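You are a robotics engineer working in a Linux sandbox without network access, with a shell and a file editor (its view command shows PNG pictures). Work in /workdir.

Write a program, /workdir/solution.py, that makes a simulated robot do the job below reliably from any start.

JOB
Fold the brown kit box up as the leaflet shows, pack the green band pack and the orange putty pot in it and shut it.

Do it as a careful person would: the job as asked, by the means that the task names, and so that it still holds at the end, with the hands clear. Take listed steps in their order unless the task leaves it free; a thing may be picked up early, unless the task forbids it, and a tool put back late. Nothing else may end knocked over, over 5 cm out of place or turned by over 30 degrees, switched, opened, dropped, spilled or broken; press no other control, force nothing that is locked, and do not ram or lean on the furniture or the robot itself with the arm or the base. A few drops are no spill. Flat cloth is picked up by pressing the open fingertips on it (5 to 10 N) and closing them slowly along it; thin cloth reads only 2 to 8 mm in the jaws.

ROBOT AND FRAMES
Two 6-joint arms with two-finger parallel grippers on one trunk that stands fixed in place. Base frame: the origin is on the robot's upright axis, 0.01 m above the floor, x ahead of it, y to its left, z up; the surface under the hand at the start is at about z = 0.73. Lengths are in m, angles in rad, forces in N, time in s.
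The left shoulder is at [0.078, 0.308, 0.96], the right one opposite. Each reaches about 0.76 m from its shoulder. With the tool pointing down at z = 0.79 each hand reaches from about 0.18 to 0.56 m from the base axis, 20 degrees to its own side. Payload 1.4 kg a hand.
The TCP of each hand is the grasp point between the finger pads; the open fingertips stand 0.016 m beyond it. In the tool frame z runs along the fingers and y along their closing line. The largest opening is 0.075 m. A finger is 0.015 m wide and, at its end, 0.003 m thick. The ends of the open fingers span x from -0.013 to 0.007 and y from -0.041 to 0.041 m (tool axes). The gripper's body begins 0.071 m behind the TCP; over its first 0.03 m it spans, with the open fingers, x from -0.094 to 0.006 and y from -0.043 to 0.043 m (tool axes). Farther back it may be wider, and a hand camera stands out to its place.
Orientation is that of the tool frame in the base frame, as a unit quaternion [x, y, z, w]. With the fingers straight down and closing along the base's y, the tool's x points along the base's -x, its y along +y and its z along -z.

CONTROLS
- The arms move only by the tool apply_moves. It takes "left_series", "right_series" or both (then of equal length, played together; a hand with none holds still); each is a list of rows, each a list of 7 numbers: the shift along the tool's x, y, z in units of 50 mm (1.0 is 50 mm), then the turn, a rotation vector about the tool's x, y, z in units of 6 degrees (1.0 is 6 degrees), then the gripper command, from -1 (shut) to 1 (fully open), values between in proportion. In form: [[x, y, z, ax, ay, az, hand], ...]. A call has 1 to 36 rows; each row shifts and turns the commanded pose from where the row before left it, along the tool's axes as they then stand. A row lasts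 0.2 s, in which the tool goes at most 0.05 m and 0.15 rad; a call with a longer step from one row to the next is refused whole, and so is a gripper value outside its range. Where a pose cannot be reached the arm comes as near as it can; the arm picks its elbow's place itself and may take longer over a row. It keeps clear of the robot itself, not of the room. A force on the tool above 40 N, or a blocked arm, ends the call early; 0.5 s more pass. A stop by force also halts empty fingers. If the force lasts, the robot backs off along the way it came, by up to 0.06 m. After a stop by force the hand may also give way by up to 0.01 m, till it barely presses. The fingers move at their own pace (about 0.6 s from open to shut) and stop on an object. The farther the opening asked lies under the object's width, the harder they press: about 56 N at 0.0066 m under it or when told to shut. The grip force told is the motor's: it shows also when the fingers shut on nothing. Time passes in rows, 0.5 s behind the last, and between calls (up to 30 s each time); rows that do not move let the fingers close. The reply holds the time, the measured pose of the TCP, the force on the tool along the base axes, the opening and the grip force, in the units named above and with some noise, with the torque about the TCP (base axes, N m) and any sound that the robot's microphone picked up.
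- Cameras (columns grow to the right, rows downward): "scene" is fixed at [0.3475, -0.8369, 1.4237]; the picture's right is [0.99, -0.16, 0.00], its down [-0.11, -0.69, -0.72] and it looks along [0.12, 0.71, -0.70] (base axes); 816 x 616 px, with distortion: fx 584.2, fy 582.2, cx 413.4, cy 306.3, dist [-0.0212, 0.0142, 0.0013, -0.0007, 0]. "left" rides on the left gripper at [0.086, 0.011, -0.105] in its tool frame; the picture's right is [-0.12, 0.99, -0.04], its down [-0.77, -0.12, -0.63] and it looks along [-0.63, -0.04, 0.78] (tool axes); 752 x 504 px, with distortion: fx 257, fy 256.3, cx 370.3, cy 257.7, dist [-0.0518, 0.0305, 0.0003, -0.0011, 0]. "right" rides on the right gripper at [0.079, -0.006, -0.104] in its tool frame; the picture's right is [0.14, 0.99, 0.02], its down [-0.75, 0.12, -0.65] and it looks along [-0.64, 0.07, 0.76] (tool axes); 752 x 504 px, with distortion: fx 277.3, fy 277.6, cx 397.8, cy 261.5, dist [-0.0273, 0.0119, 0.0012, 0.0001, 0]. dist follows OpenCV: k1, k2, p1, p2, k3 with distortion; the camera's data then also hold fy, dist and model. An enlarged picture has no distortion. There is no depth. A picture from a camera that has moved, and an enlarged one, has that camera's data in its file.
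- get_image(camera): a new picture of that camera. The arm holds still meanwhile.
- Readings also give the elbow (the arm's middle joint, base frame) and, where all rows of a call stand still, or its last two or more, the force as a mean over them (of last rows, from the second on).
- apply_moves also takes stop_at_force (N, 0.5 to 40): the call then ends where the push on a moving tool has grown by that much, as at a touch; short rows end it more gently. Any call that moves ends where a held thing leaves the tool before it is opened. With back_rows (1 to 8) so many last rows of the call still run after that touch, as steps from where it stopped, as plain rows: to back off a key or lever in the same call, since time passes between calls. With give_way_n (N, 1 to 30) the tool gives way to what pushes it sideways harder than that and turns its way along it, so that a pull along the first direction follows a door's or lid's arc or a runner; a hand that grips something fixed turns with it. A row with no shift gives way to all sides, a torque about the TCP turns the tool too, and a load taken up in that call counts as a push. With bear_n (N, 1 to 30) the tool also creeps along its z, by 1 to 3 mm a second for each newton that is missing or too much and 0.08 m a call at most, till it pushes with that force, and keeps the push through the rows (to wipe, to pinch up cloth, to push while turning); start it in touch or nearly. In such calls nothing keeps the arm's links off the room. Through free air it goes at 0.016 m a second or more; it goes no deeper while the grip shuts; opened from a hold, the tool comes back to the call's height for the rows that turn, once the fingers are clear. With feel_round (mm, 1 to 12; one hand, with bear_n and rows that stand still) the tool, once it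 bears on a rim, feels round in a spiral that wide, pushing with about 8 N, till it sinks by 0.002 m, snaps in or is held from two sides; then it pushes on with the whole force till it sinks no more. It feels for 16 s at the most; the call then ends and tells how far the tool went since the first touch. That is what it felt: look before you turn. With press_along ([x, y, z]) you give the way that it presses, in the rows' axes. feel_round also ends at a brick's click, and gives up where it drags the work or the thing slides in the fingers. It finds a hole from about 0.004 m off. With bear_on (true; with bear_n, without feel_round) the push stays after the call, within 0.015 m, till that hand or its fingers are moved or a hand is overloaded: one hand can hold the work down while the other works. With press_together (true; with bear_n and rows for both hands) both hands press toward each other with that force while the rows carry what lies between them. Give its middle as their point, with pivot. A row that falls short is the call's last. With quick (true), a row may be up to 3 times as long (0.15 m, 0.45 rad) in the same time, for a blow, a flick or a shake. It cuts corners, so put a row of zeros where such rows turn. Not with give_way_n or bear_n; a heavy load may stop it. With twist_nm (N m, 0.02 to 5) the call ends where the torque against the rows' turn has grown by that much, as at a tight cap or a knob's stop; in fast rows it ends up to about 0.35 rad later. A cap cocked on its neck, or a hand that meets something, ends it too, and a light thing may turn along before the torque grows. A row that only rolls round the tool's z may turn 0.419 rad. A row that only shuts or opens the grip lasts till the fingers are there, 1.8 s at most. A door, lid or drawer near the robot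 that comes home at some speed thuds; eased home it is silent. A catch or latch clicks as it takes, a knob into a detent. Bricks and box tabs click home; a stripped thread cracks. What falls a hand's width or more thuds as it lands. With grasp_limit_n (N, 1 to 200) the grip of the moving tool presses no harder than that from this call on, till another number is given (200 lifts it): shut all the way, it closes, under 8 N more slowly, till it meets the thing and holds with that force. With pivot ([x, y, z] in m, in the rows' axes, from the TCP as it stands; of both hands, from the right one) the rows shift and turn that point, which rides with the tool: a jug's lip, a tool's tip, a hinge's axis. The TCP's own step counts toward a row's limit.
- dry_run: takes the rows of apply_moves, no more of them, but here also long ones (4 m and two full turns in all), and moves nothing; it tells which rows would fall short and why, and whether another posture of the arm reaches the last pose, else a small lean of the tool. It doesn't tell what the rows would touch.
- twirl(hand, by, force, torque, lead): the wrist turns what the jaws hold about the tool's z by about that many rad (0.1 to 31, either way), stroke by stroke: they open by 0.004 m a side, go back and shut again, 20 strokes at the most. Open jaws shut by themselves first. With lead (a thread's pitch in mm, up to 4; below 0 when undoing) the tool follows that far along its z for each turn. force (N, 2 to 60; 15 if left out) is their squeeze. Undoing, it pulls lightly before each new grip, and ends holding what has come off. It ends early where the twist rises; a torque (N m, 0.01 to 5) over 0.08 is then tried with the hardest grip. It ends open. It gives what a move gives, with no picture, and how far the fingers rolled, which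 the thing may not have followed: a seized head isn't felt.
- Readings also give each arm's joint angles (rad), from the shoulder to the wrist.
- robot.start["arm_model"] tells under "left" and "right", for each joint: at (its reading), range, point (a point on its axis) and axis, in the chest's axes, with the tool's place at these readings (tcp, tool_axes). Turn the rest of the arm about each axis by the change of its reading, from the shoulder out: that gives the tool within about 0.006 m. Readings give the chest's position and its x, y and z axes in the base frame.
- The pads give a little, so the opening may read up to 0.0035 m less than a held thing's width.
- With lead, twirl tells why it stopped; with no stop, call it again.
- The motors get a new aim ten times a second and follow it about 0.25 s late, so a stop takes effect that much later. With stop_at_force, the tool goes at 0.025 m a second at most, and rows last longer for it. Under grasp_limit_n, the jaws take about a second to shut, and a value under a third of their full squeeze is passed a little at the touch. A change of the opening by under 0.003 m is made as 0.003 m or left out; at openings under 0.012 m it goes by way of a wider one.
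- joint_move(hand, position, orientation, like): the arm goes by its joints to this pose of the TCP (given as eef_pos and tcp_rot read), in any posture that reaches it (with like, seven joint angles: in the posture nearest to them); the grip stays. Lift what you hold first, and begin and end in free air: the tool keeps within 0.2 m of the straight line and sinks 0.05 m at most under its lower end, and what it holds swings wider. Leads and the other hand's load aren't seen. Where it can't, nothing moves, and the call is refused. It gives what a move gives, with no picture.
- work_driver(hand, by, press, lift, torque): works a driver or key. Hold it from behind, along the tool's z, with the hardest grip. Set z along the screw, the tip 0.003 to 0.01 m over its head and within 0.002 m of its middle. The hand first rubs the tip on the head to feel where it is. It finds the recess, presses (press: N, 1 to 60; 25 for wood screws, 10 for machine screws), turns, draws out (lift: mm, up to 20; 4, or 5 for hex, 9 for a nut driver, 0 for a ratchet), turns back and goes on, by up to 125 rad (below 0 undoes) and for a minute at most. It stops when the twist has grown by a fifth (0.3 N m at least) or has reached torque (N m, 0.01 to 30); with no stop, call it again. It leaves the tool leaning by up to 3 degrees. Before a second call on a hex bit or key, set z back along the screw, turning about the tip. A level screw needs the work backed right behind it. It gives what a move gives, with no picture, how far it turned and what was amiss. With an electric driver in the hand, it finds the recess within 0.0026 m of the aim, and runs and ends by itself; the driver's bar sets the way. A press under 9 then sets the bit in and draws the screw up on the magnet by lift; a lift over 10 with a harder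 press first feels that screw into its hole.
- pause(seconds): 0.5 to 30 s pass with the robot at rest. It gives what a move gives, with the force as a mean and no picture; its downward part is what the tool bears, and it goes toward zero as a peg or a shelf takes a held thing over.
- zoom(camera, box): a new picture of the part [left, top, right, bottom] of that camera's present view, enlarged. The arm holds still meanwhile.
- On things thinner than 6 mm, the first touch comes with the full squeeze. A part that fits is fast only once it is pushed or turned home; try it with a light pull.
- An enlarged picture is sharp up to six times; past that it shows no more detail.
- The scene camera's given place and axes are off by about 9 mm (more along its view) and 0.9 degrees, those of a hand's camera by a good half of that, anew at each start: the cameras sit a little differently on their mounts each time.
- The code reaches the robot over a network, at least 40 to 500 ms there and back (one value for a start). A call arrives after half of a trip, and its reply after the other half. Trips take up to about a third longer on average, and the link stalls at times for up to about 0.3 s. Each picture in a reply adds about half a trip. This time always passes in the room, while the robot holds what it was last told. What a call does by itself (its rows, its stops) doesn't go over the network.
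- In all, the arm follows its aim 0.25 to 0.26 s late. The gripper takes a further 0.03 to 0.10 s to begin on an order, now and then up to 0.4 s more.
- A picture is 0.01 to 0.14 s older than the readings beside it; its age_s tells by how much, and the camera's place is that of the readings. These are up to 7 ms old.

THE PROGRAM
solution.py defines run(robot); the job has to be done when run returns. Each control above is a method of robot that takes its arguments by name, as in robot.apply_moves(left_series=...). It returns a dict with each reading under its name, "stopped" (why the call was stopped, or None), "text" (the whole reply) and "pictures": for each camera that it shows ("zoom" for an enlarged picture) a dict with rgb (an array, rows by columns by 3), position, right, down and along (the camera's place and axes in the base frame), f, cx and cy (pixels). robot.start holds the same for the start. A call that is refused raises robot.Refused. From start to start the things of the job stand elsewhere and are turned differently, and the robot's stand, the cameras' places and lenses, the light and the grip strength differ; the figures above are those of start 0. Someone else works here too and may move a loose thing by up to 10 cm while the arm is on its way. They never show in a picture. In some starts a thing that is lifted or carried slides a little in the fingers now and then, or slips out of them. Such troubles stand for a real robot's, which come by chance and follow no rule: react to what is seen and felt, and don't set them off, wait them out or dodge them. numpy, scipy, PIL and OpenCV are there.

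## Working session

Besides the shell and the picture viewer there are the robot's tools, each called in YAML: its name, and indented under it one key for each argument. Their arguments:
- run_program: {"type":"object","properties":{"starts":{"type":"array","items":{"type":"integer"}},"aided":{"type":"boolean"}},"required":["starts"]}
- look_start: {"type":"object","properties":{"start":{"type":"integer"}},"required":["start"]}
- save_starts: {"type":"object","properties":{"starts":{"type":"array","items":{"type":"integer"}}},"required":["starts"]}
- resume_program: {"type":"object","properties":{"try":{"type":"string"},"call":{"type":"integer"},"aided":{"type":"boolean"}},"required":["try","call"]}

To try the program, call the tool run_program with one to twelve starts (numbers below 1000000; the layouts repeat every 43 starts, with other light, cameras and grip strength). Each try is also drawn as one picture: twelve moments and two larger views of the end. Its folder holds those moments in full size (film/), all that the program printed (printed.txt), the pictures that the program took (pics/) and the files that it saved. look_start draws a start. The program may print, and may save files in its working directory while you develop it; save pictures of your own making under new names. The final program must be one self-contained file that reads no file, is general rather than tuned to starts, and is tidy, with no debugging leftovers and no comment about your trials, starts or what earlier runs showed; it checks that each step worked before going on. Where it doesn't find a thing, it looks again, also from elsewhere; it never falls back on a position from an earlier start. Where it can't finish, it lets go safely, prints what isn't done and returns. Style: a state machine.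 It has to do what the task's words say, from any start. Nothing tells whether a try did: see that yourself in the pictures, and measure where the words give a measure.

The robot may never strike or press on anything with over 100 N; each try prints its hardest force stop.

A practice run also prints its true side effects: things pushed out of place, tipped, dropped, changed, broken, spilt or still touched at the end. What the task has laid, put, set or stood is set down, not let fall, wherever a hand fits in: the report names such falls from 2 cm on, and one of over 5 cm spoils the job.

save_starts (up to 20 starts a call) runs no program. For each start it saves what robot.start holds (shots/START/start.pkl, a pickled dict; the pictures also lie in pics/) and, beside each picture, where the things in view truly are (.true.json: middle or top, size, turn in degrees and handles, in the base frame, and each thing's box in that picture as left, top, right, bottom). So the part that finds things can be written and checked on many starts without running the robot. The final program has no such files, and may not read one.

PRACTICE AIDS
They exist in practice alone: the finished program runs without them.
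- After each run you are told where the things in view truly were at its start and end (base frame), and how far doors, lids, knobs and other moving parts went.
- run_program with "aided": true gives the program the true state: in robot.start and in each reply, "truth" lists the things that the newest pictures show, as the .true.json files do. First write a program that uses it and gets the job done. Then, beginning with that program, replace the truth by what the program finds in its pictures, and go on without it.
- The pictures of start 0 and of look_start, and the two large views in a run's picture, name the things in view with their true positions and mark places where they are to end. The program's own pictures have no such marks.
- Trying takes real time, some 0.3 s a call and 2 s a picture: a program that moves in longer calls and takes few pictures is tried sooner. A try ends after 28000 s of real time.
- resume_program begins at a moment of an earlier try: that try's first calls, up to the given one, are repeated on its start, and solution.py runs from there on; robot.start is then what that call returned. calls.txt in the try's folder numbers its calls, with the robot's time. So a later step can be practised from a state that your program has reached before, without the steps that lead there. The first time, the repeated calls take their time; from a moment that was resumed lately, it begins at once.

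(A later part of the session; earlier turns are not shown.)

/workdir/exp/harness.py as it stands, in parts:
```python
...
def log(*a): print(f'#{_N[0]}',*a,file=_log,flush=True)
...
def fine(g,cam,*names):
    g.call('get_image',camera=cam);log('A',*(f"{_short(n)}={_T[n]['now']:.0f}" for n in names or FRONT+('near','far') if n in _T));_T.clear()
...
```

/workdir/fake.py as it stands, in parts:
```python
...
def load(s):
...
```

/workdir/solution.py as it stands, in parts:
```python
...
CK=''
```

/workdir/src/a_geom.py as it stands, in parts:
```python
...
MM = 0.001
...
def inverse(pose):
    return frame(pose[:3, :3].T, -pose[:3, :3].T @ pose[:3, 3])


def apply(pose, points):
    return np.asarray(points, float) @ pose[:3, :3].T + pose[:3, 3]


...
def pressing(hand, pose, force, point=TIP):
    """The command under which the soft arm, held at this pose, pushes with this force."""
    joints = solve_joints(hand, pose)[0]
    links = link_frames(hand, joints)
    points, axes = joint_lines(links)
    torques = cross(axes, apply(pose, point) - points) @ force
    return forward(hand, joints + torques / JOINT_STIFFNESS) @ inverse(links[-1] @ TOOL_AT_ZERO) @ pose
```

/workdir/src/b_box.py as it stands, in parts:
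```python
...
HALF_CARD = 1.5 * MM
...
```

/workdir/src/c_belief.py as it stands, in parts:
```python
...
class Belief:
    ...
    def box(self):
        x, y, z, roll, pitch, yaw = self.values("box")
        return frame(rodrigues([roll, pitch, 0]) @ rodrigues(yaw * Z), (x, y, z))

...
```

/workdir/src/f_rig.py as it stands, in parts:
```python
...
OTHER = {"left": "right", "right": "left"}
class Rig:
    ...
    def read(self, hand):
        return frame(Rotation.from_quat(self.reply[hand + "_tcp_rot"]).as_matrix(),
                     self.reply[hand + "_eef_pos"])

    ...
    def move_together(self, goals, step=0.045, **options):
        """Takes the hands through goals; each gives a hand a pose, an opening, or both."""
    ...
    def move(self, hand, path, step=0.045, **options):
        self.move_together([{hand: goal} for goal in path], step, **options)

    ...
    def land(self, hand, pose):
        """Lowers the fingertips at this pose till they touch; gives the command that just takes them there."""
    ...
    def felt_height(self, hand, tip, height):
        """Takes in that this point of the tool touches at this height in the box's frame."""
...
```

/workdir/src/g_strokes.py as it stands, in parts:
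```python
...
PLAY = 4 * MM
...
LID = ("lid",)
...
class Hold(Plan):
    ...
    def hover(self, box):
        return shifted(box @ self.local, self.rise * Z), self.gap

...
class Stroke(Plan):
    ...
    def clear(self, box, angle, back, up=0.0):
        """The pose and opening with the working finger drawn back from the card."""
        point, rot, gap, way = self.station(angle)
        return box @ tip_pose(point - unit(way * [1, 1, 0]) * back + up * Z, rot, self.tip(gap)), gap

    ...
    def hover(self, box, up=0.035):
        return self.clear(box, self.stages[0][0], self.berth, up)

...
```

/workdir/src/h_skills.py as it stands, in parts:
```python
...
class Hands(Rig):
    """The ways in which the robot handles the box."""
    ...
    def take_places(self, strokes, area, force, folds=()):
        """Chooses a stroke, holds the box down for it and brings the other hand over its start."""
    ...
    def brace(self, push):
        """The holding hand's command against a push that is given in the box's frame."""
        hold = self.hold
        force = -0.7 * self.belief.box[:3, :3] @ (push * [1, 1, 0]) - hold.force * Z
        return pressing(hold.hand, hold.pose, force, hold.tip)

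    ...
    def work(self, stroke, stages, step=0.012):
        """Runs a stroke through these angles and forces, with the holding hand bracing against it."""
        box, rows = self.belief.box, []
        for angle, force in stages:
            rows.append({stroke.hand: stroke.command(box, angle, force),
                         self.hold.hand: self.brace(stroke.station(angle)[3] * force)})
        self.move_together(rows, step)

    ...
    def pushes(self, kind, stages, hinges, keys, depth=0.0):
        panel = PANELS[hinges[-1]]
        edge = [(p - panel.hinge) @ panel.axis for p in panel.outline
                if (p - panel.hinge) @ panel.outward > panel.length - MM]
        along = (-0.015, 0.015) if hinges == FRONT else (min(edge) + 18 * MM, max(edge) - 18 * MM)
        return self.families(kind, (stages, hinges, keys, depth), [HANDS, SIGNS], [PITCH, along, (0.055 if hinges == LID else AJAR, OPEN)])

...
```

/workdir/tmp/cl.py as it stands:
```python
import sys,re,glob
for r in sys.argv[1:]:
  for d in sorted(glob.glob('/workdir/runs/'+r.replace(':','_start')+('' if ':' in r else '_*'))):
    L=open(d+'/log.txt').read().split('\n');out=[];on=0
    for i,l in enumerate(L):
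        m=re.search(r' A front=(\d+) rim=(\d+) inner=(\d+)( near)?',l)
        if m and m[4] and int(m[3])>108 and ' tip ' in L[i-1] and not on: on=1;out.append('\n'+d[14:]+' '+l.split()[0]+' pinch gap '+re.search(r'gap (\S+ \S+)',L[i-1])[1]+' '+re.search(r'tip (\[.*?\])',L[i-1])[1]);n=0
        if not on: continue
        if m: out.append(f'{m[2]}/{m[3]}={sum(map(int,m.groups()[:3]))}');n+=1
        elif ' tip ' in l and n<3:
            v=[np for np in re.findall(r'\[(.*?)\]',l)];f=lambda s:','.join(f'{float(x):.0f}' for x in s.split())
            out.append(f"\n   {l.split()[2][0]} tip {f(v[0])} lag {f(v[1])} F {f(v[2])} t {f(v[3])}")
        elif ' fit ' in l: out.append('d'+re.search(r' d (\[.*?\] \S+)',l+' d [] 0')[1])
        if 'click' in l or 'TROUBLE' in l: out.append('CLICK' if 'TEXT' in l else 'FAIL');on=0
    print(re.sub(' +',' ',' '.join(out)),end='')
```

```bash
cd /workdir && ./L 083:2 40 260 | grep -v -E "lowered|roomiest|felt" | cut -c1-130; ./L 083:2 680 735 -v | cut -c1-170; ./L 083:13 690 725 -v | cut -c1-170; ./L 083:4 705 725 -v | cut -c1-170
```

```text
/workdir/runs/083_start2
#45 fit r 0.87 d [1 -4 -5] 0 near=14/14 CK
#45 Push right near at39 f-1 p-7 g44
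#79 fit r 0.75 d [3 -3 -4] 0 near=91/90 nfe=0/-24 nbe=0/-24 CK
#84 fit r 0.66 d [3 -4 -4] -1 nfe=0/-24 nbe=0/-24
#89 fit rs 0.80 d [0 -4 -3] -1 nfe=0/-24 nbe=0/-24
#89 Prise left far at-60 f1 p-38 g62
#92 fit r 0.69 d [1 -2 -4] -1 nfe=0/-24 nbe=0/-24
#101 fit l 0.75 d [1 -3 -4] -1 nfe=0/-24 nbe=0/-24
#113 fit l 0.76 d [1 -3 -4] -1 nfe=0/-24 nbe=0/-24 far=13/13 CK
#113 Push right far at-16 f1 p15 g49
#117 fit l 0.73 d [-2 -4 -3] -1 nfe=0/-24 nbe=0/-24
#126 fit r 0.67 d [-0 -3 -3] -1 nfe=0/-24 nbe=0/-24
#151 fit r 0.56 d [5 -11 -4] 0 near=85/90 nbe=12~4/-24 far=93/88 fbe=-8/-13 CK CK
#158 fit r 0.65 d [5 -3 -4] 0 near=85/90 nbe=5/-24 fbe=-8/-13
#160 fit r 0.63 d [5 -3 -4] 0 near=85/90 nbe=5/-24 fbe=-8/-13
#165 fit rs 0.74 d [3 -4 -4] 0 nbe=5/-24 fbe=-8/-13
#165 Tuck right far at0 f1 p1 t-0 l-9 g40
#180 fit r 0.65 d [-2 1 -4] 1 fbe=-9/-13
#195 fit r 0.73 d [-1 -3 -3] -1 nbe=6/-24 fbe=91/92 CK
#195 Tuck right near at0 f-1 p-4 t0 l-9 g40
#197 fit r 0.68 d [1 -4 -2] 0 nbe=6/-24
#212 fit r 0.80 d [1 -6 -2] 0 nbe=124~5/-24
#220 fit lr 0.83 d [1 -6 -1] 0 nbe=97~10/-24
#220 item green 1.0 [612 22 740] 111
#220 item orang 1.0 [624 -95 740] 0 CK
#220 Tuck left far at0 f-1 p-20 t-9 l-2 g75
#222 fit r 0.87 d [0 -7 0] 0 nbe=97~10/-24
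#229 fit l 0.85 d [6 -3 -0] 0 nbe=97~10/-24
#231 fit l 0.85 d [7 -2 -0] 1 nbe=97~10/-24
#244 fit l 0.83 d [5 -4 0] 0 nbe=97~10/-24 ffe=80/80 CK
#244 Tuck left near at0 f1 p4 t26 l-9 g40
#246 fit l 0.89 d [4 -4 -0] 0 nbe=97~10/-24
#259 fit l 0.84 d [3 -3 -0] 0 nfe=82/79 nbe=97~10/-24 CK CK
#259 Prise left inner at3 f1 p0 g64
/workdir/runs/083_start2
#680 fit l 0.79 [355 -98] 12 d [7 -3 3] -1 nbe=100/-24
#683 t1329.7 left tip [-33.2 -5.7 8.2] lag [-3 0.7 3.6] F [-1.4 4.8 4.3] gap 48.2 9.0 tilt [3.8 24.1]
#685 item green 1.0 [325 -106 738] 86 [319 -101 744] -94.0 0 CK
#685 stand [385 -71 3] 1.5 0
#685 stand [385 -71 -7] 1.5 0
#685 stand [385 -71 13] 1.5 0
#685 stand [410 -69 3] 1.6 0
#685 roomiest 15.5 1 Grip left near at6 f-1 p4 g0
#688 fit l 0.54 [354 -98] 12 d [6 -3 3] -1 nbe=100/-24
#689 t1348.7 left tip [-93.8 4.8 28.4] lag [-2.3 -0.7 2.4] F [-2.1 8.2 0.7] gap 2.4 32.1 tilt [0.1 4.3]
#690 t1351.5 left tip [-34.3 36.9 28.2] lag [-5.3 0.2 0.4] F [1 -6.6 -1.4] gap 2.4 32.7 tilt [0.8 4.1]
#690 t1351.5 right tip [-166.2 -347.2 250.8] lag [0.3 1.3 1.1] F [2.5 -2.8 1.3] gap 74.6 0.0 tilt [-7.8 10.5]
#693 fit ls 0.67 [403 -72] 3 d [7 -5 3] 0 nbe=100/-24
#693 planned Poke right lid at-0 f-1 p7 s-0.1 g75
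#693 planned Poke left lid at-0 f-1 p0 s-0.1 g0
#698 fit r 0.79 [393 -71] 3 d [-3 -4 3] 0 nbe=101/-24
#700 fit r 0.76 [393 -71] 3 d [-3 -4 3] 0 nbe=101/-24
#703 fit l 0.64 [404 -64] 2 d [7 -3 3] 0 back=92/86 lid=75/80 nbe=101/-39
#705 fit l 0.72 [405 -63] 2 d [8 -2 3] 0 back=92/86 lid=76/80 nbe=101/-39
#709 fit l 0.60 [412 -64] 4 d [9 -2 3] 0 back=100/84 lid=47/65 nbe=101/-37
#712 fit l 0.64 [410 -63] 4 d [7 -1 3] 0 back=91/86 lid=72/79 flap=73/69 nbe=101/-39
#714 [-4.9 0.7 2.3] [-7.9 7 16.5]
#715 A back=84 lid=68 flap=69
#716 [-1.2 -3.3 4.3] [-7.5 6.3 17]
#717 A back=84 lid=66 flap=100
#718 [-2.2 -5.3 5] [-8.7 7.6 21.5]
#719 A back=86 lid=76 flap=99
#721 A back=86 lid=77 flap=90
#722 TEXT stopped in row 6 (right hand): the force on the tool passed its limit at 40 N (the readings are from after the stop); the commanded pose is now the measured one
#722 TROUBLE a move was cut short
#734 fit lr 0.40 [415 -80] 4 d [10 -19 1] 0 back=87/62 lid=75/59 flap=60/70 nbe=101/-24
#734 TROUBLE the box does not look as expected
/workdir/runs/083_start13
#692 t1326.2 left tip [-30.8 0.3 8.7] lag [-0.1 3.4 0.6] F [-3.6 2.3 5.6] gap 49.2 11.0 tilt [4 32.3]
#694 item green 0.72 [352 -32 741] 73 [354 -22 751] -105.0 0 CK
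#694 stand [384 -23 2] -0.3 0
#694 planned Poke right lid at0 f-1 p3 s-0.0 g75
#694 planned Poke left lid at0 f-1 p-4 s0.1 g0
#697 fit r 0.66 [384 -23] 2 d [-1 2 0] 0 
#701 fit l 0.61 [388 -22] 3 d [3 2 0] 1 
#705 fit l 0.61 [388 -22] 3 d [3 2 0] 1 nbe=94/111 fbe=97/111
#709 fit l 0.62 [388 -15] 3 d [3 2 -0] 1 lid=56/51 nbe=94/112 fbe=97/112
#711 fit l 0.62 [388 -14] 3 d [3 2 -0] 1 nbe=94/112 fbe=97/112
#712 TEXT stopped in row 2 (right hand): the force on the tool passed its limit at 42 N (the readings are from after the stop); the commanded pose is now the measured one
#712 TROUBLE a move was cut short
#723 fit lr 0.16 [360 -13] -2 d [-1 -17 -0] 2 back=90/69 flap=66/81
#723 TROUBLE the box does not look as expected
/workdir/runs/083_start4
#707 t1468.8 right tip [-38.9 1.2 7.8] lag [-4.2 -3.7 3] F [-0.7 -1 4.6] gap 48.2 12.6 tilt [3 -16]
#709 item green 1.0 [327 -58 739] 101 [320 -59 744] -79.0 0 CK
#709 stand [385 -107 3] 1.9 0
#709 stand [385 -107 -7] 1.7 0
#709 stand [385 -107 13] 0.9 0
#709 stand [410 -105 3] 1.8 0
#709 roomiest 17.6 1 Grip right far at0 f-1 p-0 g0
#711 fit r 0.68 [360 -52] 4 d [7 -5 3] 1 fbe=96~4/-15
#712 t1486.5 right tip [90.4 -0.2 27.6] lag [-1.1 0.1 1.7] F [-6.2 -3.8 0.5] gap 2.4 33.3 tilt [0.2 0.1]
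#713 t1489.4 left tip [-57.8 533.2 245.3] lag [1.5 1.7 -3.1] F [2.3 1.4 2] gap 74.9 0.1 tilt [-10.6 -7.4]
#713 t1489.4 right tip [109.7 -57 27.1] lag [-3.2 0.8 -1.2] F [5.1 4.6 -0.8] gap 2.4 32.6 tilt [0.8 0.2]
#716 fit rs 0.73 [379 -105] 3 d [5 -4 3] 0 fbe=96~4/-15
#716 planned Poke right lid at0 f-1 p9 s-0.3 g75
#716 planned Poke left lid at0 f-1 p0 s-0.1 g0
#720 fit r 0.74 [379 -104] 3 d [5 -3 3] 0 fbe=96~4/-15
#724 fit l 0.28 [381 -111] 4 d [7 -94 3] 5 back=109/65 lid=68/26 fbe=96~4/-21
#724 TROUBLE the box does not look as expected
```

```bash
cd /workdir && sed -n 1,75p src/i_table.py; cat tmp/a1.py; grep -n "def " dev.py
```

```text
# ----------------------------------------------------------------------------
# The table from above
# ----------------------------------------------------------------------------

CELL = 4 * MM
SHADOW = PLATFORM[0][1] + 0.025
CORNER = np.array([-0.1, -0.8, 0])
GRID = CORNER + np.stack(np.mgrid[:260, :350, :1], -1)[:, :, 0] * CELL


def painted(shapes, size=GRID.shape[:2], corner=CORNER):
    """A map with the convex hulls of these sets of points filled in."""
    out = np.zeros(size, np.float32)
    for points in shapes:
        cells = np.round((points - corner)[:, 1::-1] / CELL * 16).astype(np.int32)
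        cv2.fillConvexPoly(out, cv2.convexHull(cells), 1, shift=4)
    return out


def grown(area, distance):
    return cv2.distanceTransform((area == 0).astype(np.uint8), cv2.DIST_L2, 5) * CELL <= distance


def outlines(angles):
    return [apply(pose, PANELS[name].outline) for name, pose in panel_frames(angles).items()]


class Overhead:
    """A view laid onto a level plane, with its colours as logarithms relative to the table's."""

    def __init__(self, belief, view, height=0.0):
        camera = belief.camera(view)[0]
        self.eye, self.level = camera[:3, 3], belief.box[2, 3] + height
        points = apply(inverse(camera), GRID + self.level * Z)
        pixels = view.pixels(points)
        self.seen = view.inside(pixels) & (sample(view.hidden, pixels) == 0)
        self.seen &= np.abs(points[..., :2]).max(-1) < 1.6 * points[..., 2]
        self.seen &= np.linalg.norm(points, axis=-1) < 3 * (self.eye[2] - self.level)
        colour = np.log(sample(view.smooth, pixels))
        self.colour = colour - self.table_colour(colour)
        self.warmth = self.colour[..., 0] - self.colour[..., 2]

    def table_colour(self, colour):
        """The usual colour of the brighter parts before the robot."""
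        middle = colour[self.seen & (np.linalg.norm(GRID - (0.5, -0.25, 0), axis=-1) < 0.3)]
        if not len(middle):
            return np.zeros(3)
        return np.median(middle[middle[:, 2] > np.percentile(middle[:, 2], 92) - 0.25], 0)

    def card(self):
        """From 1 where it shows card to -1 where it shows something else."""
        return (np.clip(np.minimum(self.warmth - 0.2, 0.8 - self.warmth) / 0.07, -1, 1) * self.seen).astype(np.float32)

    def cast(self, points):
        """Where points appear on the plane."""
        rays = points - self.eye
        return self.eye + rays * ((self.level - self.eye[2]) / np.minimum(rays[:, 2:], -0.03))


def locate_box(belief, views, turns):
    """Searches the table for the box as it is believed to be folded; gives how well it matches, up to 1."""
    overheads = [Overhead(belief, view) for view in views]
    half, centre = 100, belief.box[:3, 3]
    cards = [np.pad(overhead.card(), half) for overhead in overheads]
    best = -np.inf,
    for yaw in belief.yaw + np.asarray(turns):
        shapes = [apply(frame(spin(Z, yaw), centre), outline) for outline in outlines(belief.angles)]
        masks = [painted(map(overhead.cast, shapes), (2 * half + 1,) * 2, centre - half * CELL) for overhead in overheads]
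        scores = sum(cv2.matchTemplate(card, mask, cv2.TM_CCORR) for card, mask in zip(cards, masks))
        best = max(best, (scores.max(), yaw, np.unravel_index(scores.argmax(), scores.shape), masks))
    score, yaw, (row, column), masks = best
    seen = sum((np.abs(card[row:row + 2 * half + 1, column:column + 2 * half + 1]) * mask).sum()
               for card, mask in zip(cards, masks))
exec(open('/workdir/dev.py').read())
ims=[]
for f in sys.argv[1:]:
    b,views,d=loadfit(f)
    print({k:round(float(v)) for k,v in b.angles.items()});print({k:round(v['now']) for k,v in d['truth'].items() if 'now' in v})
    best=search_folds(b,views,d['folds']);print(best.share)
    fit_box(best.belief,views)
    ims+=[dbg(v) for v in views]
tile(ims,2,752)
4:def dbg(view,scale=1):
9:def tile(ims,cols=3,w=600,out='/workdir/tmp/m.png'):
14:def vset(d):
16:def loadfit(f):
19:    def persistent_load(s,p): return None if p[0]=='robot' else vset(p[1]) if p[0]=='view' else globals()[p[1]]
20:def loadck(f): return _U(open(f,'rb')).load()[0]
```

```bash
cd /workdir && ./L 083:8 20 430 | grep -v -E "lowered|roomiest|felt| stand |item" | sed -E 's/ d \[[^]]*\] -?[0-9]+//' | grep -E "CK|Tuck|Prise|Push|TROU|TEXT" | cut -c1-100; ./L 083:8 386 412 -v | grep -E " tip |felt|planned" | cut -c1-150
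```

```text
#21 covered 0 CK
#21 Prise right far at5 f1 p21 g43
#45 fit r 0.85 far=-0~10/2 CK
#45 Prise right far at5 f1 p21 g40
#58 fit r 0.87 far=4~10/22 CK
#58 Prise right far at2 f1 p19 g40
#71 fit r 0.75 far=35/45 CK
#71 Push right far at18 f1 p23 g57
#116 fit r 0.46 far=96/88 ffe=-0/-14 fbe=0/-13 CK
#127 Prise right near at-60 f-1 p-23 g64
#150 fit r 0.67 near=-0~3/0 far=96/88 ffe=-0/-14 fbe=0/-13 CK
#150 Prise right near at-60 f-1 p-24 g64
#162 fit r 0.69 near=3~3/3 far=96/88 ffe=-0/-13 fbe=0/-13 CK
#162 Prise right near at-60 f-1 p-24 g72
#174 fit r 0.65 near=22/22 far=96/88 ffe=-0/-13 fbe=0/-13 CK
#174 Push right near at-44 f-1 p-24 g71
#208 fit r 0.65 near=94/87 nfe=-0/-12 far=81/88 ffe=-0/-13 CK
#218 Push right far at-17 f1 p18 g40
#247 fit r 0.63 far=93/88 ffe=-0/-13 CK CK
#247 Tuck right far at0 f1 p0 t11 l-9 g40
#263 fit r 0.83 ffe=-0/-13 fbe=84/85 CK
#263 Tuck right far at0 f1 p-10 t2 l-9 g40
#277 fit r 0.88 ffe=-0/-13 fbe=97/98 CK
#277 Tuck right near at0 f-1 p-1 t-0 l-9 g40
#310 fit r 0.89 nbe=91/90 ffe=-0/-13 CK
#321 Tuck right far at0 f-1 p25 t12 l-9 g42
#348 fit r 0.83 ffe=90/88 CK
#348 Tuck left near at0 f1 p25 t27 l-2 g51
#349 TROUBLE the left arm finds no free way
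#361 Tuck left near at0 f1 p25 t26 l-4 g57
#386 fit l 0.76 nfe=70/71 CK CK
#386 Prise left inner at3 f1 p-1 g43
#413 fit l 0.83 front=-1/0 rim=1~5/-0 inner=0~5/0 CK
#413 Prise left inner at4 f1 p3 g43
#429 fit l 0.83 front=-1/0 rim=3~5/-0 inner=0~5/0 CK
#429 Prise left inner at4 f1 p3 g44
#386 planned Prise left inner at3 f1 p-1 g43 Hold right [4 -48] lean [-1 -7] x [0.3 -1]
#396 t966.4 right tip [2.8 -43.3 0.9] lag [-0 -3.2 3.2] F [-2 -1.6 8.7] gap 0.0 42.7 tilt [-0.5 -6.9]
#397 t968.0 right tip [0 -44.9 -0.1] lag [20.3 -7.8 7.4] F [1.9 0.7 18.2] gap 0.0 43.3 tilt [-0.7 -7.2]
#407 t987.6 left tip [6.9 177.7 -2.3] lag [0.8 3.9 6.1] F [1.1 -1 6.6] gap 43.7 0.0 tilt [-1.5 6.6]
#407 felt 2.9
#408 t990.2 left tip [22.3 123 12.5] lag [0.5 6.5 1.8] F [0.7 -1.3 1.3] gap 43.7 0.2 tilt [-3.9 16.9]
#410 t997.4 left tip [18.7 108.1 58.8] lag [1.6 1.1 2.7] F [-4.7 5.4 0] gap 43.7 0.0 tilt [-3.4 13]
```

```bash
cd /workdir && ./L 083:8 398 494 -v | grep -E " tip |felt|fit" | cut -c1-130; ./L 083:8 277 386 | grep -E "far=|near=" | head -5 | cut -c1-130; grep -h -A2 "felt" runs/08[13]_*/log.txt | grep -E "left tip" | awk '{gsub(/[][]/," "); if($6>140 && $6<185 && $7<8 && $10>10) print $6,$7,"lag",$9,$10,$11,"gap",$17,"t",$20,$21}' | head -20
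```

```text
#399 fit l 0.85 [346 -172] -4 d [-4 3 3] 1 
#407 t987.6 left tip [6.9 177.7 -2.3] lag [0.8 3.9 6.1] F [1.1 -1 6.6] gap 43.7 0.0 tilt [-1.5 6.6]
#407 felt 2.9
#408 t990.2 left tip [22.3 123 12.5] lag [0.5 6.5 1.8] F [0.7 -1.3 1.3] gap 43.7 0.2 tilt [-3.9 16.9]
#410 t997.4 left tip [18.7 108.1 58.8] lag [1.6 1.1 2.7] F [-4.7 5.4 0] gap 43.7 0.0 tilt [-3.4 13]
#413 fit l 0.83 [348 -170] -4 d [-1 5 3] 1 front=-1/0 rim=1~5/-0 inner=0~5/0 CK
#415 fit l 0.84 [348 -170] -4 d [-1 5 3] 1 
#423 t1017.8 left tip [0.2 178.4 -1.5] lag [0.6 4.5 6.8] F [-1 3.3 8.1] gap 43.7 0.1 tilt [2.4 6.5]
#423 felt 2.0
#424 t1020.3 left tip [16.8 123.2 12.1] lag [0.5 8 2] F [-4.5 2.3 1.6] gap 43.7 0.0 tilt [-0.4 17.6]
#426 t1027.4 left tip [13.1 107.1 59.3] lag [0.8 1.2 4.3] F [-2.1 3.1 0.1] gap 43.7 0.0 tilt [-0.2 13.5]
#429 fit l 0.83 [348 -169] -4 d [-1 5 3] 1 front=-1/0 rim=3~5/-0 inner=0~5/0 CK
#431 fit l 0.85 [348 -169] -4 d [-1 5 3] 1 
#438 t1046.7 left tip [-1.1 176.6 -0.6] lag [-0.4 1.9 5.8] F [-0.9 1 6.4] gap 43.7 0.1 tilt [3.3 7]
#439 t1049.3 left tip [4.7 161.6 2.4] lag [-11.7 50.8 -10.3] F [1.1 10.9 2.3] gap 44.5 5.9 tilt [1.7 8.3]
#441 t1056.4 left tip [13.5 104.2 58] lag [1.1 0.5 3.1] F [-0.9 0.5 -0.3] gap 43.7 0.0 tilt [0.1 13.9]
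#444 fit l 0.83 [348 -168] -4 d [-1 6 3] 1 front=-1/0 rim=2~5/-0 inner=0~5/0 CK
#446 fit l 0.85 [348 -168] -4 d [-1 6 3] 1 
#453 t1075.4 left tip [-1.7 177.7 -0.3] lag [-0.8 2.4 6.2] F [1.2 -0.5 6.2] gap 43.7 0.0 tilt [3.5 7.1]
#454 t1078.4 left tip [3.4 162.2 1.7] lag [-13.7 52.9 -11.8] F [3.6 10 3.2] gap 42.1 6.2 tilt [2.4 8.2]
#456 t1085.5 left tip [13.2 104.6 57.7] lag [-0.2 1.4 3.1] F [-4.1 2.9 0.1] gap 41.0 0.1 tilt [0.3 14.4]
#459 fit l 0.83 [348 -168] -4 d [-1 5 3] 1 front=0/1 rim=2~5/-1 inner=-0~5/-0 CK
#461 fit l 0.85 [348 -168] -4 d [-1 5 3] 1 
#469 t1105.9 left tip [-2 178.6 -0.7] lag [-2.6 1.4 7.5] F [-0.9 0.9 9.5] gap 41.0 0.0 tilt [4 7.2]
#470 t1108.7 left tip [3.3 161.7 2.8] lag [-14.6 54.4 -11.7] F [-5.9 16.9 2.6] gap 42.1 6.7 tilt [2.4 8.4]
#472 t1115.9 left tip [13.5 103.6 58.6] lag [-0.7 1.4 4.1] F [-1.5 0.9 1.4] gap 41.0 0.0 tilt [0.4 14.5]
#475 fit l 0.82 [348 -167] -4 d [-1 6 3] 1 front=0/1 rim=2~5/-1 inner=-0~5/-1 CK
#477 fit l 0.84 [349 -167] -4 d [-0 6 3] 1 
#484 t1135.2 left tip [-1.6 177.4 -0.1] lag [-1.8 3 6.2] F [-4.8 3.1 6.7] gap 41.0 0.1 tilt [4.9 6.6]
#485 t1138.0 left tip [4.1 161.2 2.3] lag [-14.3 56.8 -12.9] F [-4.5 16.3 4.1] gap 42.1 7.0 tilt [3.3 8.5]
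#487 t1145.1 left tip [15.2 101.3 58.2] lag [-0.4 1.2 4.1] F [-6 4.8 0.5] gap 41.0 0.0 tilt [1.1 15.1]
#490 fit l 0.78 [349 -167] -4 d [0 6 3] 1 front=-0/1 rim=3~5/-0 inner=0~5/-0 CK
#321 fit rs 0.78 d [-1 1 -0] 0 far=71/88 ffe=-0/-13
#325 fit l 0.64 d [-2 2 0] 0 far=71/88 ffe=-0/-13
#335 fit r 0.70 d [-0 2 -0] 0 far=71/88 ffe=-0/-13
148.8 2.7 lag -13.2 51.1 -11.6 gap 71.4 t -0.6 7.8
154.5 3.3 lag -13.7 45.4 -9.9 gap 59.1 t 0.5 7.6
154.5 2.2 lag -17.3 44.3 -8.1 gap 60.0 t -0.5 7.3
154.9 2.3 lag -16.1 49.1 -12.3 gap 60.3 t 0.5 7.1
154. 0.5 lag -13.9 46.2 -7.2 gap 62.9 t 2.5 7.
154.2 2.7 lag -16.5 44.5 -8.6 gap 58.8 t -1.9 7.7
154. 2.7 lag -15.5 49.9 -11.6 gap 62.1 t 4.2 7.4
158. 2.1 lag -13.1 50.4 -11.3 gap 52.8 t 0.9 7.3
161.1 2. lag -13.2 50.4 -10.3 gap 43.9 t 3.8 7.5
161.7 0.2 lag -12.6 54.4 -14.4 gap 50.3 t 1.1 7.5
159.2 0.8 lag -16.5 47. -10.1 gap 49.1 t 2. 7.2
157.5 2.6 lag -14.6 43.1 -8.2 gap 52.1 t 0.9 7.5
156.9 2.2 lag -9.1 42.5 -8.1 gap 56.0 t 1.4 7.6
151.6 2. lag -14.9 44.8 -5.9 gap 65.0 t 0.5 7.8
160.5 2.4 lag -12. 41.9 -7.2 gap 47.0 t -2.4 7.6
157.3 1.8 lag -15.9 47.1 -9.5 gap 55.7 t 6.4 7.4
147.4 -3.2 lag -6.1 12.3 13.1 gap 0.0 t 0.3 -0.2
161.6 2.4 lag -11.7 50.8 -10.3 gap 44.5 t 1.7 8.3
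162.2 1.7 lag -13.7 52.9 -11.8 gap 42.1 t 2.4 8.2
161.7 2.8 lag -14.6 54.4 -11.7 gap 42.1 t 2.4 8.4
```

```bash
cd /workdir && cat > exp/c2.py <<'E'
VERB=0
def prise(self, hinges, keys, spots, force, peak=42):
    stages = [(angle, force) for angle in np.linspace(0, peak, 7)]
    stroke = self.take_places(self.pushes(Prise, stages[::6], hinges, keys), spots, 18 if hinges == LID else 24)
    hand, belief = stroke.hand, self.belief
    tip = stroke.tip(stroke.gap)
    def w(tag):
        p=apply(inverse(belief.box)@self.pose(hand),tip);F=belief.box[:3,:3].T@self.reply[hand+'_ft_force']
        return f"{tag}:{p@stroke.base.outward*1000:.1f},{p[2]*1000:.1f},F{F[2]:.0f},g{self.reply[hand+'_gripper_force']:.0f}"
    for down in (3.5,6,8):
        self.land(hand, stroke.hover(belief.box, 0)[0])
        self.felt_height(hand, tip, -HALF_CARD)
        inward = -stroke.base.outward;out=[w('land')]
        for back, push in ((7 * MM, 0),(2*MM,1.5), (-PLAY, 3),(-PLAY,5),(-PLAY,7), (-PLAY, force + 1)):
            pose = stroke.clear(belief.box, 0, back)[0]
            self.move_together([{hand: pressing(hand, pose, belief.box[:3, :3] @ (push * inward - down * Z), tip),OTHER[hand]: self.brace(push * inward)}],0.01);out.append(w(push))
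        for a in (0,6,12,20):
            self.work(stroke,[(a,force)],0.025);out.append(w(f'a{a}'))
        log(down,*out);fine(self,hand,*hinges)
        self.work(stroke,[(10,3),(5,0)],0.02)
        self.move(stroke.hand, [stroke.clear(self.belief.box, 5, 10 * MM, up) for up in (0.01, stroke.lift)], 0.02)
    raise SystemExit
Hands.prise=prise
E
./mk exp/c2.py 083_start8/ck386.pkl
```

```text
(no output)
```

resume_program:
  try: "083_start8"
  call: 386
  aided: true

```text
start 8: the program ran to its end; ended at 1060 s after 78 calls; force stops 0; side effects: kit box is still touched; picture: runs/084_start8/film.png
truly, at the start (base frame, m): brown kit box middle [0.279, -0.178, 0.744], turned 166.0 degrees; green band pack middle [0.519, -0.016, 0.761], turned 83.0 degrees; brown kit box inside top [0.279, -0.18, 0.745], turned 166.0 degrees; orange putty pot middle [0.52, -0.129, 0.764], turned -70.0 degrees; blue plug middle [0.22, 0.37, 0.759], turned 82.0 degrees; red plug middle [0.216, 0.339, 0.759], turned -95.0 degrees; black plug middle [0.213, 0.309, 0.759], turned 83.0 degrees; yellow plug middle [0.209, 0.278, 0.759], turned 82.0 degrees; blue lead middle [0.447, 0.344, 0.755]; red lead middle [0.443, 0.313, 0.755]; green plug middle [0.206, 0.247, 0.759], turned 83.0 degrees; black lead middle [0.44, 0.282, 0.755]; yellow lead middle [0.437, 0.252, 0.755]; brown kit box back wall middle [0.253, -0.283, 0.744], turned to -0.0 degrees (shut 90.0, open 0.0); suction unit middle [0.294, 0.148, 0.801], turned 173.0 degrees; green lead middle [0.433, 0.221, 0.755]
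truly, at the end (base frame, m): brown kit box middle [0.35, -0.176, 0.744], turned 175.0 degrees; green band pack middle [0.521, -0.015, 0.761], turned 84.0 degrees; brown kit box inside top [0.349, -0.178, 0.745], turned 175.0 degrees; orange putty pot middle [0.524, -0.128, 0.764], turned -68.0 degrees; brown kit box inner wall middle [0.363, -0.009, 0.746], turned to 1.3 degrees (shut 90.0, open 0.0); brown kit box wall top middle [0.361, -0.038, 0.745], turned to 1.2 degrees (shut 90.0, open 0.0); brown kit box back wall middle [0.341, -0.284, 0.744], turned to 0.0 degrees (shut 90.0, open 0.0); brown kit box right back ear middle [0.276, -0.248, 0.775], turned to 90.2 degrees (shut 90.0, open 0.0); brown kit box left back ear middle [0.416, -0.256, 0.779], turned to 97.7 degrees (shut 90.0, open 0.0); brown kit box front wall middle [0.358, -0.068, 0.744], turned to 0.7 degrees (shut 90.0, open 0.0); brown kit box right side middle [0.254, -0.168, 0.77], turned to 79.7 degrees (shut 90.0, open 0.0); brown kit box left side middle [0.449, -0.184, 0.769], turned to 71.1 degrees (shut 90.0, open 0.0); brown kit box right front ear middle [0.288, -0.083, 0.775], turned to 70.7 degrees (shut 90.0, open 0.0); brown kit box left front ear middle [0.428, -0.103, 0.779], turned to 87.6 degrees (shut 90.0, open 0.0); suction unit middle [0.294, 0.148, 0.801], turned 173.0 degrees; brown kit box lid middle [0.333, -0.386, 0.744], turned to -0.0 degrees (shut 90.0, open 0.0)
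truly, parts that move: brown kit box back wall turns from 90 (shut) to 0 (open) degrees: -0 at the start, -0.8 to 1.5 on the way, 0 at the end; brown kit box left back ear turns from 90 (shut) to 0 (open) degrees: 0 at the start, -28 to 164.5 on the way, 97.7 at the end; brown kit box lid turns from 90 (shut) to 0 (open) degrees: 0 at the start, -0.1 to 0.9 on the way, -0 at the end; brown kit box left side turns from 90 (shut) to 0 (open) degrees: 0 at the start, 0 to 146.9 on the way, 71.1 at the end; brown kit box left lid wing turns from 90 (shut) to 0 (open) degrees: 0 at the start, 0 to 0.2 on the way, 0.2 at the end; brown kit box right side turns from 90 (shut) to 0 (open) degrees: 0 at the start, 0 to 146.1 on the way, 79.7 at the end; brown kit box front wall turns from 90 (shut) to 0 (open) degrees: -0 at the start, -0 to 4.6 on the way, 0.7 at the end; brown kit box wall top turns from 90 (shut) to 0 (open) degrees: -0 at the start, -0.2 to 6.7 on the way, 1.2 at the end
```

```bash
cd /workdir && grep -v " tip " runs/084*/log.txt | cut -c1-300 | tail -12; grep -n "JOINT_STIFFNESS =" src/*.py
```

```text
#392 fit r 0.85 [ 344. -173.] -5 d [-6.  2.  3.] 0  
#397 felt 0.8
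#400 fit l 0.84 [ 346. -172.] -4 d [-4.  3.  2.] 1  
#409 felt 3.2
#419 3.5 land:200.1,-4.7,F9,g0 0:200.8,-3.2,F3,g0 1.5:190.6,-2.2,F1,g1 3:188.9,-3.3,F4,g1 5:187.6,-3.1,F2,g4 7:187.2,-3.5,F2,g4 9.0:185.7,-3.0,F2,g5 a0:186.0,-1.6,F1,g5 a6:185.8,0.6,F-2,g5 a12:185.6,7.0,F-2,g5 a20:184.3,15.0,F-2,g5
#420 A front=4 rim=6 inner=5
#430 felt 2.2
#440 6 land:200.0,-4.0,F9,g0 0:200.8,-3.3,F5,g0 1.5:193.1,-3.1,F3,g0 3:188.9,-3.5,F4,g2 5:187.9,-3.6,F5,g4 7:187.0,-3.3,F4,g3 9.0:186.3,-3.4,F7,g5 a0:186.2,-2.2,F2,g5 a6:186.1,0.5,F-3,g5 a12:185.0,8.8,F-2,g5 a20:183.7,15.4,F-2,g4
#441 A front=5 rim=7 inner=6
#451 felt 2.0
#461 8 land:200.0,-3.7,F7,g0 0:201.0,-3.2,F5,g0 1.5:196.1,-3.3,F6,g1 3:189.8,-3.2,F8,g2 5:188.6,-3.2,F7,g2 7:187.8,-3.1,F7,g4 9.0:186.6,-3.3,F7,g6 a0:186.7,-1.9,F-2,g5 a6:186.6,2.0,F-1,g5 a12:185.8,9.0,F-3,g5 a20:184.2,15.6,F-2,g5
#462 A front=4 rim=6 inner=6
src/a_geom.py:209:JOINT_STIFFNESS = np.array([290.0, 290, 270, 9.2, 9.2, 9.2])
```

```bash
cd /workdir && cat > tmp/sd.py <<'E'
import sys,glob,re,pickle
for d in sorted(glob.glob(f'/workdir/runs/{sys.argv[1]}_*')):
    L=open(d+'/log.txt').read().split('\n');out=[d.split('start')[1]];T={};plan=None
    for l in L:
        m=re.match(r'#(\d+) fit',l)
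        if m:
            t=pickle.load(open(f'{d}/fit{int(m[1]):03d}.pkl','rb'))['truth'];T.update({k:v['now'] for k,v in t.items() if 'now' in v})
        m=re.search(r'(Tuck) (\w)\w+ (near|far) at\S+ f(-?1) p(\S+) t(\S+) l(\S+)',l)
        if m: plan=m;s0=T[m[3]];f=0
        m=re.search(r'drive (\S+) (\S+) (\S+)',l)
        if m: f=m[1]+'/'+m[2]+'/'+m[3]
        if ' CK ' in l and plan:
            ear=plan[3]+(' back ear' if (plan[3]=='far')==(plan[4]=='1') else ' front ear')
            out.append(f"\n  {plan[2]} {ear[:10]} p{plan[5]} t{plan[6]} l{plan[7]} {f} side {s0:.0f}>{T[plan[3]]:.0f} ear {T[ear]:.0f}");plan=None
        if 'CK wings' in l: break
    print(*out)
E
python3 tmp/sd.py 083; python3 tmp/cl.py 083 | grep -o -E "^083_start[0-9]+|pinch gap [0-9.]+|[0-9]+/[0-9]+=[0-9]+|CLICK|FAIL" | tr '\n' ' '
```

```text
10 
  r far back e p1 t-0 l-9 159/161/1.3 side 84>75 ear 100 
  r near back  p0 t-0 l-9 151/151/1.0 side 90>81 ear 85 
  r near back  p-2 t-0 l-9 160/158/1.3 side 81>79 ear 102 
  r far front  p25 t-2 l-5 121/128/2.2 side 75>70 ear 91 
  l near front p12 t27 l-9 109/109/0.8 side 79>84 ear 69
13 
  r far back e p6 t-1 l-9 159/159/1.4 side 71>76 ear 96 
  r near back  p-5 t6 l-9 152/154/1.2 side 89>78 ear 94 
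  l far front  p-15 t-7 l-2 130/130/1.0 side 76>77 ear 79 
  l near front p3 t23 l-9 125/124/1.3 side 78>81 ear 75
2 
  r far back e p1 t-0 l-9 156/160/1.1 side 87>78 ear 92 
  r near back  p-4 t0 l-9 160/161/0.9 side 89>87 ear -24 
  l far front  p-20 t-9 l-2 132/132/0.9 side 78>79 ear 80 
  l near front p4 t26 l-9 129/128/1.1 side 87>84 ear 79
4 
  r far back e p-2 t0 l-9 66/26/1.2 side 88>53 ear -5 
  r near back  p1 t-0 l-9 160/160/1.1 side 90>79 ear 92 
  r far front  p30 t-17 l-3 135/134/0.7 side 59>69 ear 1 
  r far front  p26 t-6 l-8 136/138/1.1 side 69>59 ear 85 
  l near front p8 t26 l-9 131/132/1.5 side 79>79 ear 81
6 
  r far back e p2 t-0 l-9 160/162/1.0 side 87>77 ear 99 
  r near back  p2 t-0 l-9 151/151/1.6 side 87>77 ear 86 
  r near back  p-1 t0 l-9 160/163/1.7 side 77>76 ear 98 
  l far front  p-18 t-18 l-4 133/134/1.2 side 77>79 ear 82 
  l near front p20 t30 l-9 128/128/1.1 side 76>79 ear 79
8 
  r far back e p0 t11 l-9 144/145/1.4 side 88>76 ear 85 
  r far back e p-10 t2 l-9 157/159/1.6 side 76>73 ear 98 
  r near back  p-1 t-0 l-9 151/153/1.0 side 87>77 ear 90 
  r far front  p25 t12 l-9 125/130/1.7 side 88>71 ear 88 
  l near front p25 t26 l-4 112/112/1.4 side 77>80 ear 71
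9 
  r far back e p2 t0 l-9 159/162/1.5 side 84>76 ear 96 
  r near back  p1 t0 l-9 155/156/0.9 side 88>78 ear 88 
  l far front  p-21 t-8 l-2 140/140/0.9 side 76>77 ear 86 
  l near front p6 t26 l-9 127/125/1.3 side 78>79 ear 76
083_start13 pinch gap 9.2 54/123=267 59/120=269 72/108=270 CLICK 083_start4 pinch gap 8.6 57/122=269 60/120=270 CLICK 083_start6 pinch gap 9.0 54/123=267 59/120=269 74/106=270 79/101=270 79/101=270 CLICK 083_start9 pinch gap 13.0 44/116=250 57/121=268 70/109=269 70/109=269 69/109=268 69/109=268 70/109=269 74/106=270 CLICK 
```

```bash
cd /workdir && cat > B <<'E'
#!/bin/bash
# brief log
./L "$@" | grep -v -E "lowered|felt| stand |runs/" | sed -E 's/ d \[([^]]*)\] (-?[0-9]+)/ \1 \2/; s/TEXT stopped.*left the tool.*/released/; s/\(the readings.*//' | cut -c1-${W:-120}
E
chmod +x B; grep -h -E "covered|SHORTS" runs/083_start9/log.txt | cut -c1-20,90-200; ./B 083:9 757 802 -v; echo; ./B 083:13 150 200; echo; ./B 083:10 520 600 | grep -v item
```

```text
#21 covered 60
#111 covered 35
#118 fit r 0.78 [ 42
#129 fit ls 0.91 [ 4
#133 covered 0
#759 t1536.1 right tip [-33.1 -4.2 8.2] lag [-3.8 -0.3 -0] F [-3 -1.7 1.8] gap 45.8 11.4 tilt [-1 31.8]
#761 item green 1.0 [349 -238 740] 100 [357 -231 757] 101.0 0 CK
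#761 roomiest 17.7 1 Grip right far at-0 f-1 p1 g0
#763 fit r 0.80 [380 -235] 3 -7 -9 -7 -1 
#764 t1558.4 right tip [90.6 -1.5 28.6] lag [-0.8 -1.5 2.6] F [-3.5 -0.3 1] gap 2.3 32.6 tilt [-0.5 -1]
#765 t1562.3 left tip [-73.6 717.6 245.7] lag [-1.9 3.1 -0.4] F [3.7 1.9 1.8] gap 75.0 0.0 tilt [-10.7 -7.8]
#765 t1562.3 right tip [102.6 151.3 29.1] lag [-2 -0 0.4] F [-6.7 -4.4 -0.6] gap 2.3 32.7 tilt [-1 -1.3]
#768 fit rs 0.84 [382 -68] -6 -6 -6 -7 -1 
#768 planned Poke right lid at-0 f-1 p2 s-0.0 g75
#768 planned Poke left lid at0 f-1 p-1 s0.1 g0
#772 fit r 0.70 [371 -67] -3 -17 -5 -7 2 
#775 fit l 0.63 [381 -74] -6 -7 -13 -7 -1 nbe=88/94
#777 fit l 0.62 [381 -74] -6 -7 -13 -7 -1 nbe=88/94
#780 fit l 0.62 [381 -74] -6 -7 -14 -7 -1 nbe=88/94
#783 fit l 0.62 [380 -74] -6 -8 -14 -7 0 nbe=88/110 fbe=96/110
#785 [-1.4 2.1 2.6] [-5.5 3.5 -22.6]
#786 A back=90 lid=80 flap=69
#787 [3.1 -4 6.9] [-4.6 4.3 -22.6]
#788 A back=90 lid=80 flap=67
#789 [1 -8 7.4] [-2.8 7.9 -16.2]
#790 A back=91 lid=85 flap=44
#792 A back=91 lid=85 flap=41
#794 A back=90 lid=84 flap=49
#797 fit lr 0.83 [385 -59] -6 -6 -8 -7 0 back=87/87 lid=80/80 flap=88~6/62 fbe=96/92 CK
#797 planned Poke right lid at-0 f-1 p4 s0.0 g75
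#797 planned Poke left lid at-0 f-1 p-12 s0.1 g0
#801 fit r 0.04 [385 -59] -6 -8 -43 -7 5 back=69/79 lid=81/57 flap=88~6/63 fbe=96/90
#801 TROUBLE the box does not look as expected

#159 fit r 0.66 1 7 -2 0 near=88/89 nfe=-0/-20 nbe=0/-16 ffe=-0/-14 fbe=0/-14 CK CK
#159 roomiest 31.7 1 Grip right near at-0 f1 p1 g0
#166 fit r 0.84 -0 -0 -3 0 nbe=0/-16 fbe=0/-14
#168 fit r 0.75 0 -0 -3 0 nbe=0/-16 fbe=0/-14
#173 fit rs 0.79 -1 1 -3 0 nbe=0/-16 fbe=0/-14
#173 Tuck right far at0 f1 p4 t-4 l-9 g40
#176 fit l 0.81 -1 1 -4 0 nbe=0/-16 fbe=0/-14
#186 fit r 0.63 -2 3 -5 0 fbe=0/-14
#189 TEXT stopped in row 6 (right hand): the force on the tool changed by as much as was asked; the commanded pose now l
#189 TROUBLE a move was cut short
#200 item green 1.0 [632 39 745] 132
#200 item orang 0.78 [639 -65 745] 0
#200 Tuck right far at0 f1 p6 t-1 l-9 g40

#536 fit r 0.89 -11 -3 6 -1 fw=8/9 CK
#536 Prise right far wing at-3 f1 p16 g40
#541 fit l 0.39 -17 -2 6 -3 
#541 TROUBLE the box does not look as expected
#549 Prise right far wing at14 f1 p16 g67
#574 fit r 0.77 -13 -1 7 -1 fw=44/45 CK
#574 Push right far wing at8 f1 p14 g73
#579 fit l 0.43 -22 -22 7 -2 fw=30~6/45
#579 TROUBLE the box does not look as expected
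#587 Push right far wing at2 f1 p10 g61
```

```bash
cd /workdir && rm -f tmp/m.png; python3 tmp/a1.py runs/083_start9/fit775.pkl runs/083_start9/fit783.pkl runs/083_start10/fit541.pkl runs/083_start10/fit579.pkl | cut -c1-330
```

```text
{'front': 89, 'rim': 81, 'inner': 99, 'back': 90, 'lid': 65, 'flap': 70, 'near': 89, 'near front ear': 90, 'near back ear': 88, 'near wing': 97, 'far': 89, 'far front ear': 90, 'far back ear': 97, 'far wing': 99}
{'lid': 55, 'flap': 69, 'back': 91, 'near back ear': 94, 'near wing': 99, 'far back ear': 96, 'far wing': 98, 'rim': 78, 'near': 90, 'far': 90, 'inner': 101, 'front': 90}
0.6393543405251846
{'front': 89, 'rim': 81, 'inner': 99, 'back': 90, 'lid': 65, 'flap': 70, 'near': 89, 'near front ear': 89, 'near back ear': 88, 'near wing': 97, 'far': 89, 'far front ear': 90, 'far back ear': 96, 'far wing': 99}
{'lid': 52, 'flap': 69, 'back': 91, 'near back ear': 110, 'near wing': 99, 'far back ear': 110, 'far wing': 98, 'rim': 78, 'near': 90, 'far': 90, 'inner': 101, 'front': 90}
0.6172535878592771
{'front': 89, 'rim': 81, 'inner': 99, 'back': 0, 'lid': 0, 'flap': 0, 'near': 89, 'near front ear': 89, 'near back ear': 101, 'near wing': 0, 'far': 89, 'far front ear': 89, 'far back ear': 100, 'far wing': 8}
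{'near wing': 0, 'lid': 0, 'back': 0, 'near back ear': 101, 'flap': 0, 'far back ear': 100, 'far wing': 9, 'near': 90, 'far': 89, 'near front ear': 90, 'inner': 98, 'rim': 81}
0.37344398340248963
{'front': 89, 'rim': 81, 'inner': 99, 'back': -1, 'lid': 0, 'flap': 0, 'near': 89, 'near front ear': 89, 'near back ear': 101, 'near wing': 0, 'far': 89, 'far front ear': 89, 'far back ear': 100, 'far wing': 44}
{'near wing': 0, 'lid': 0, 'back': 0, 'near back ear': 101, 'flap': 0, 'far wing': 45, 'far back ear': 100, 'near': 90, 'far': 89, 'near front ear': 90, 'inner': 98, 'rim': 81}
0.25654239583123184
```

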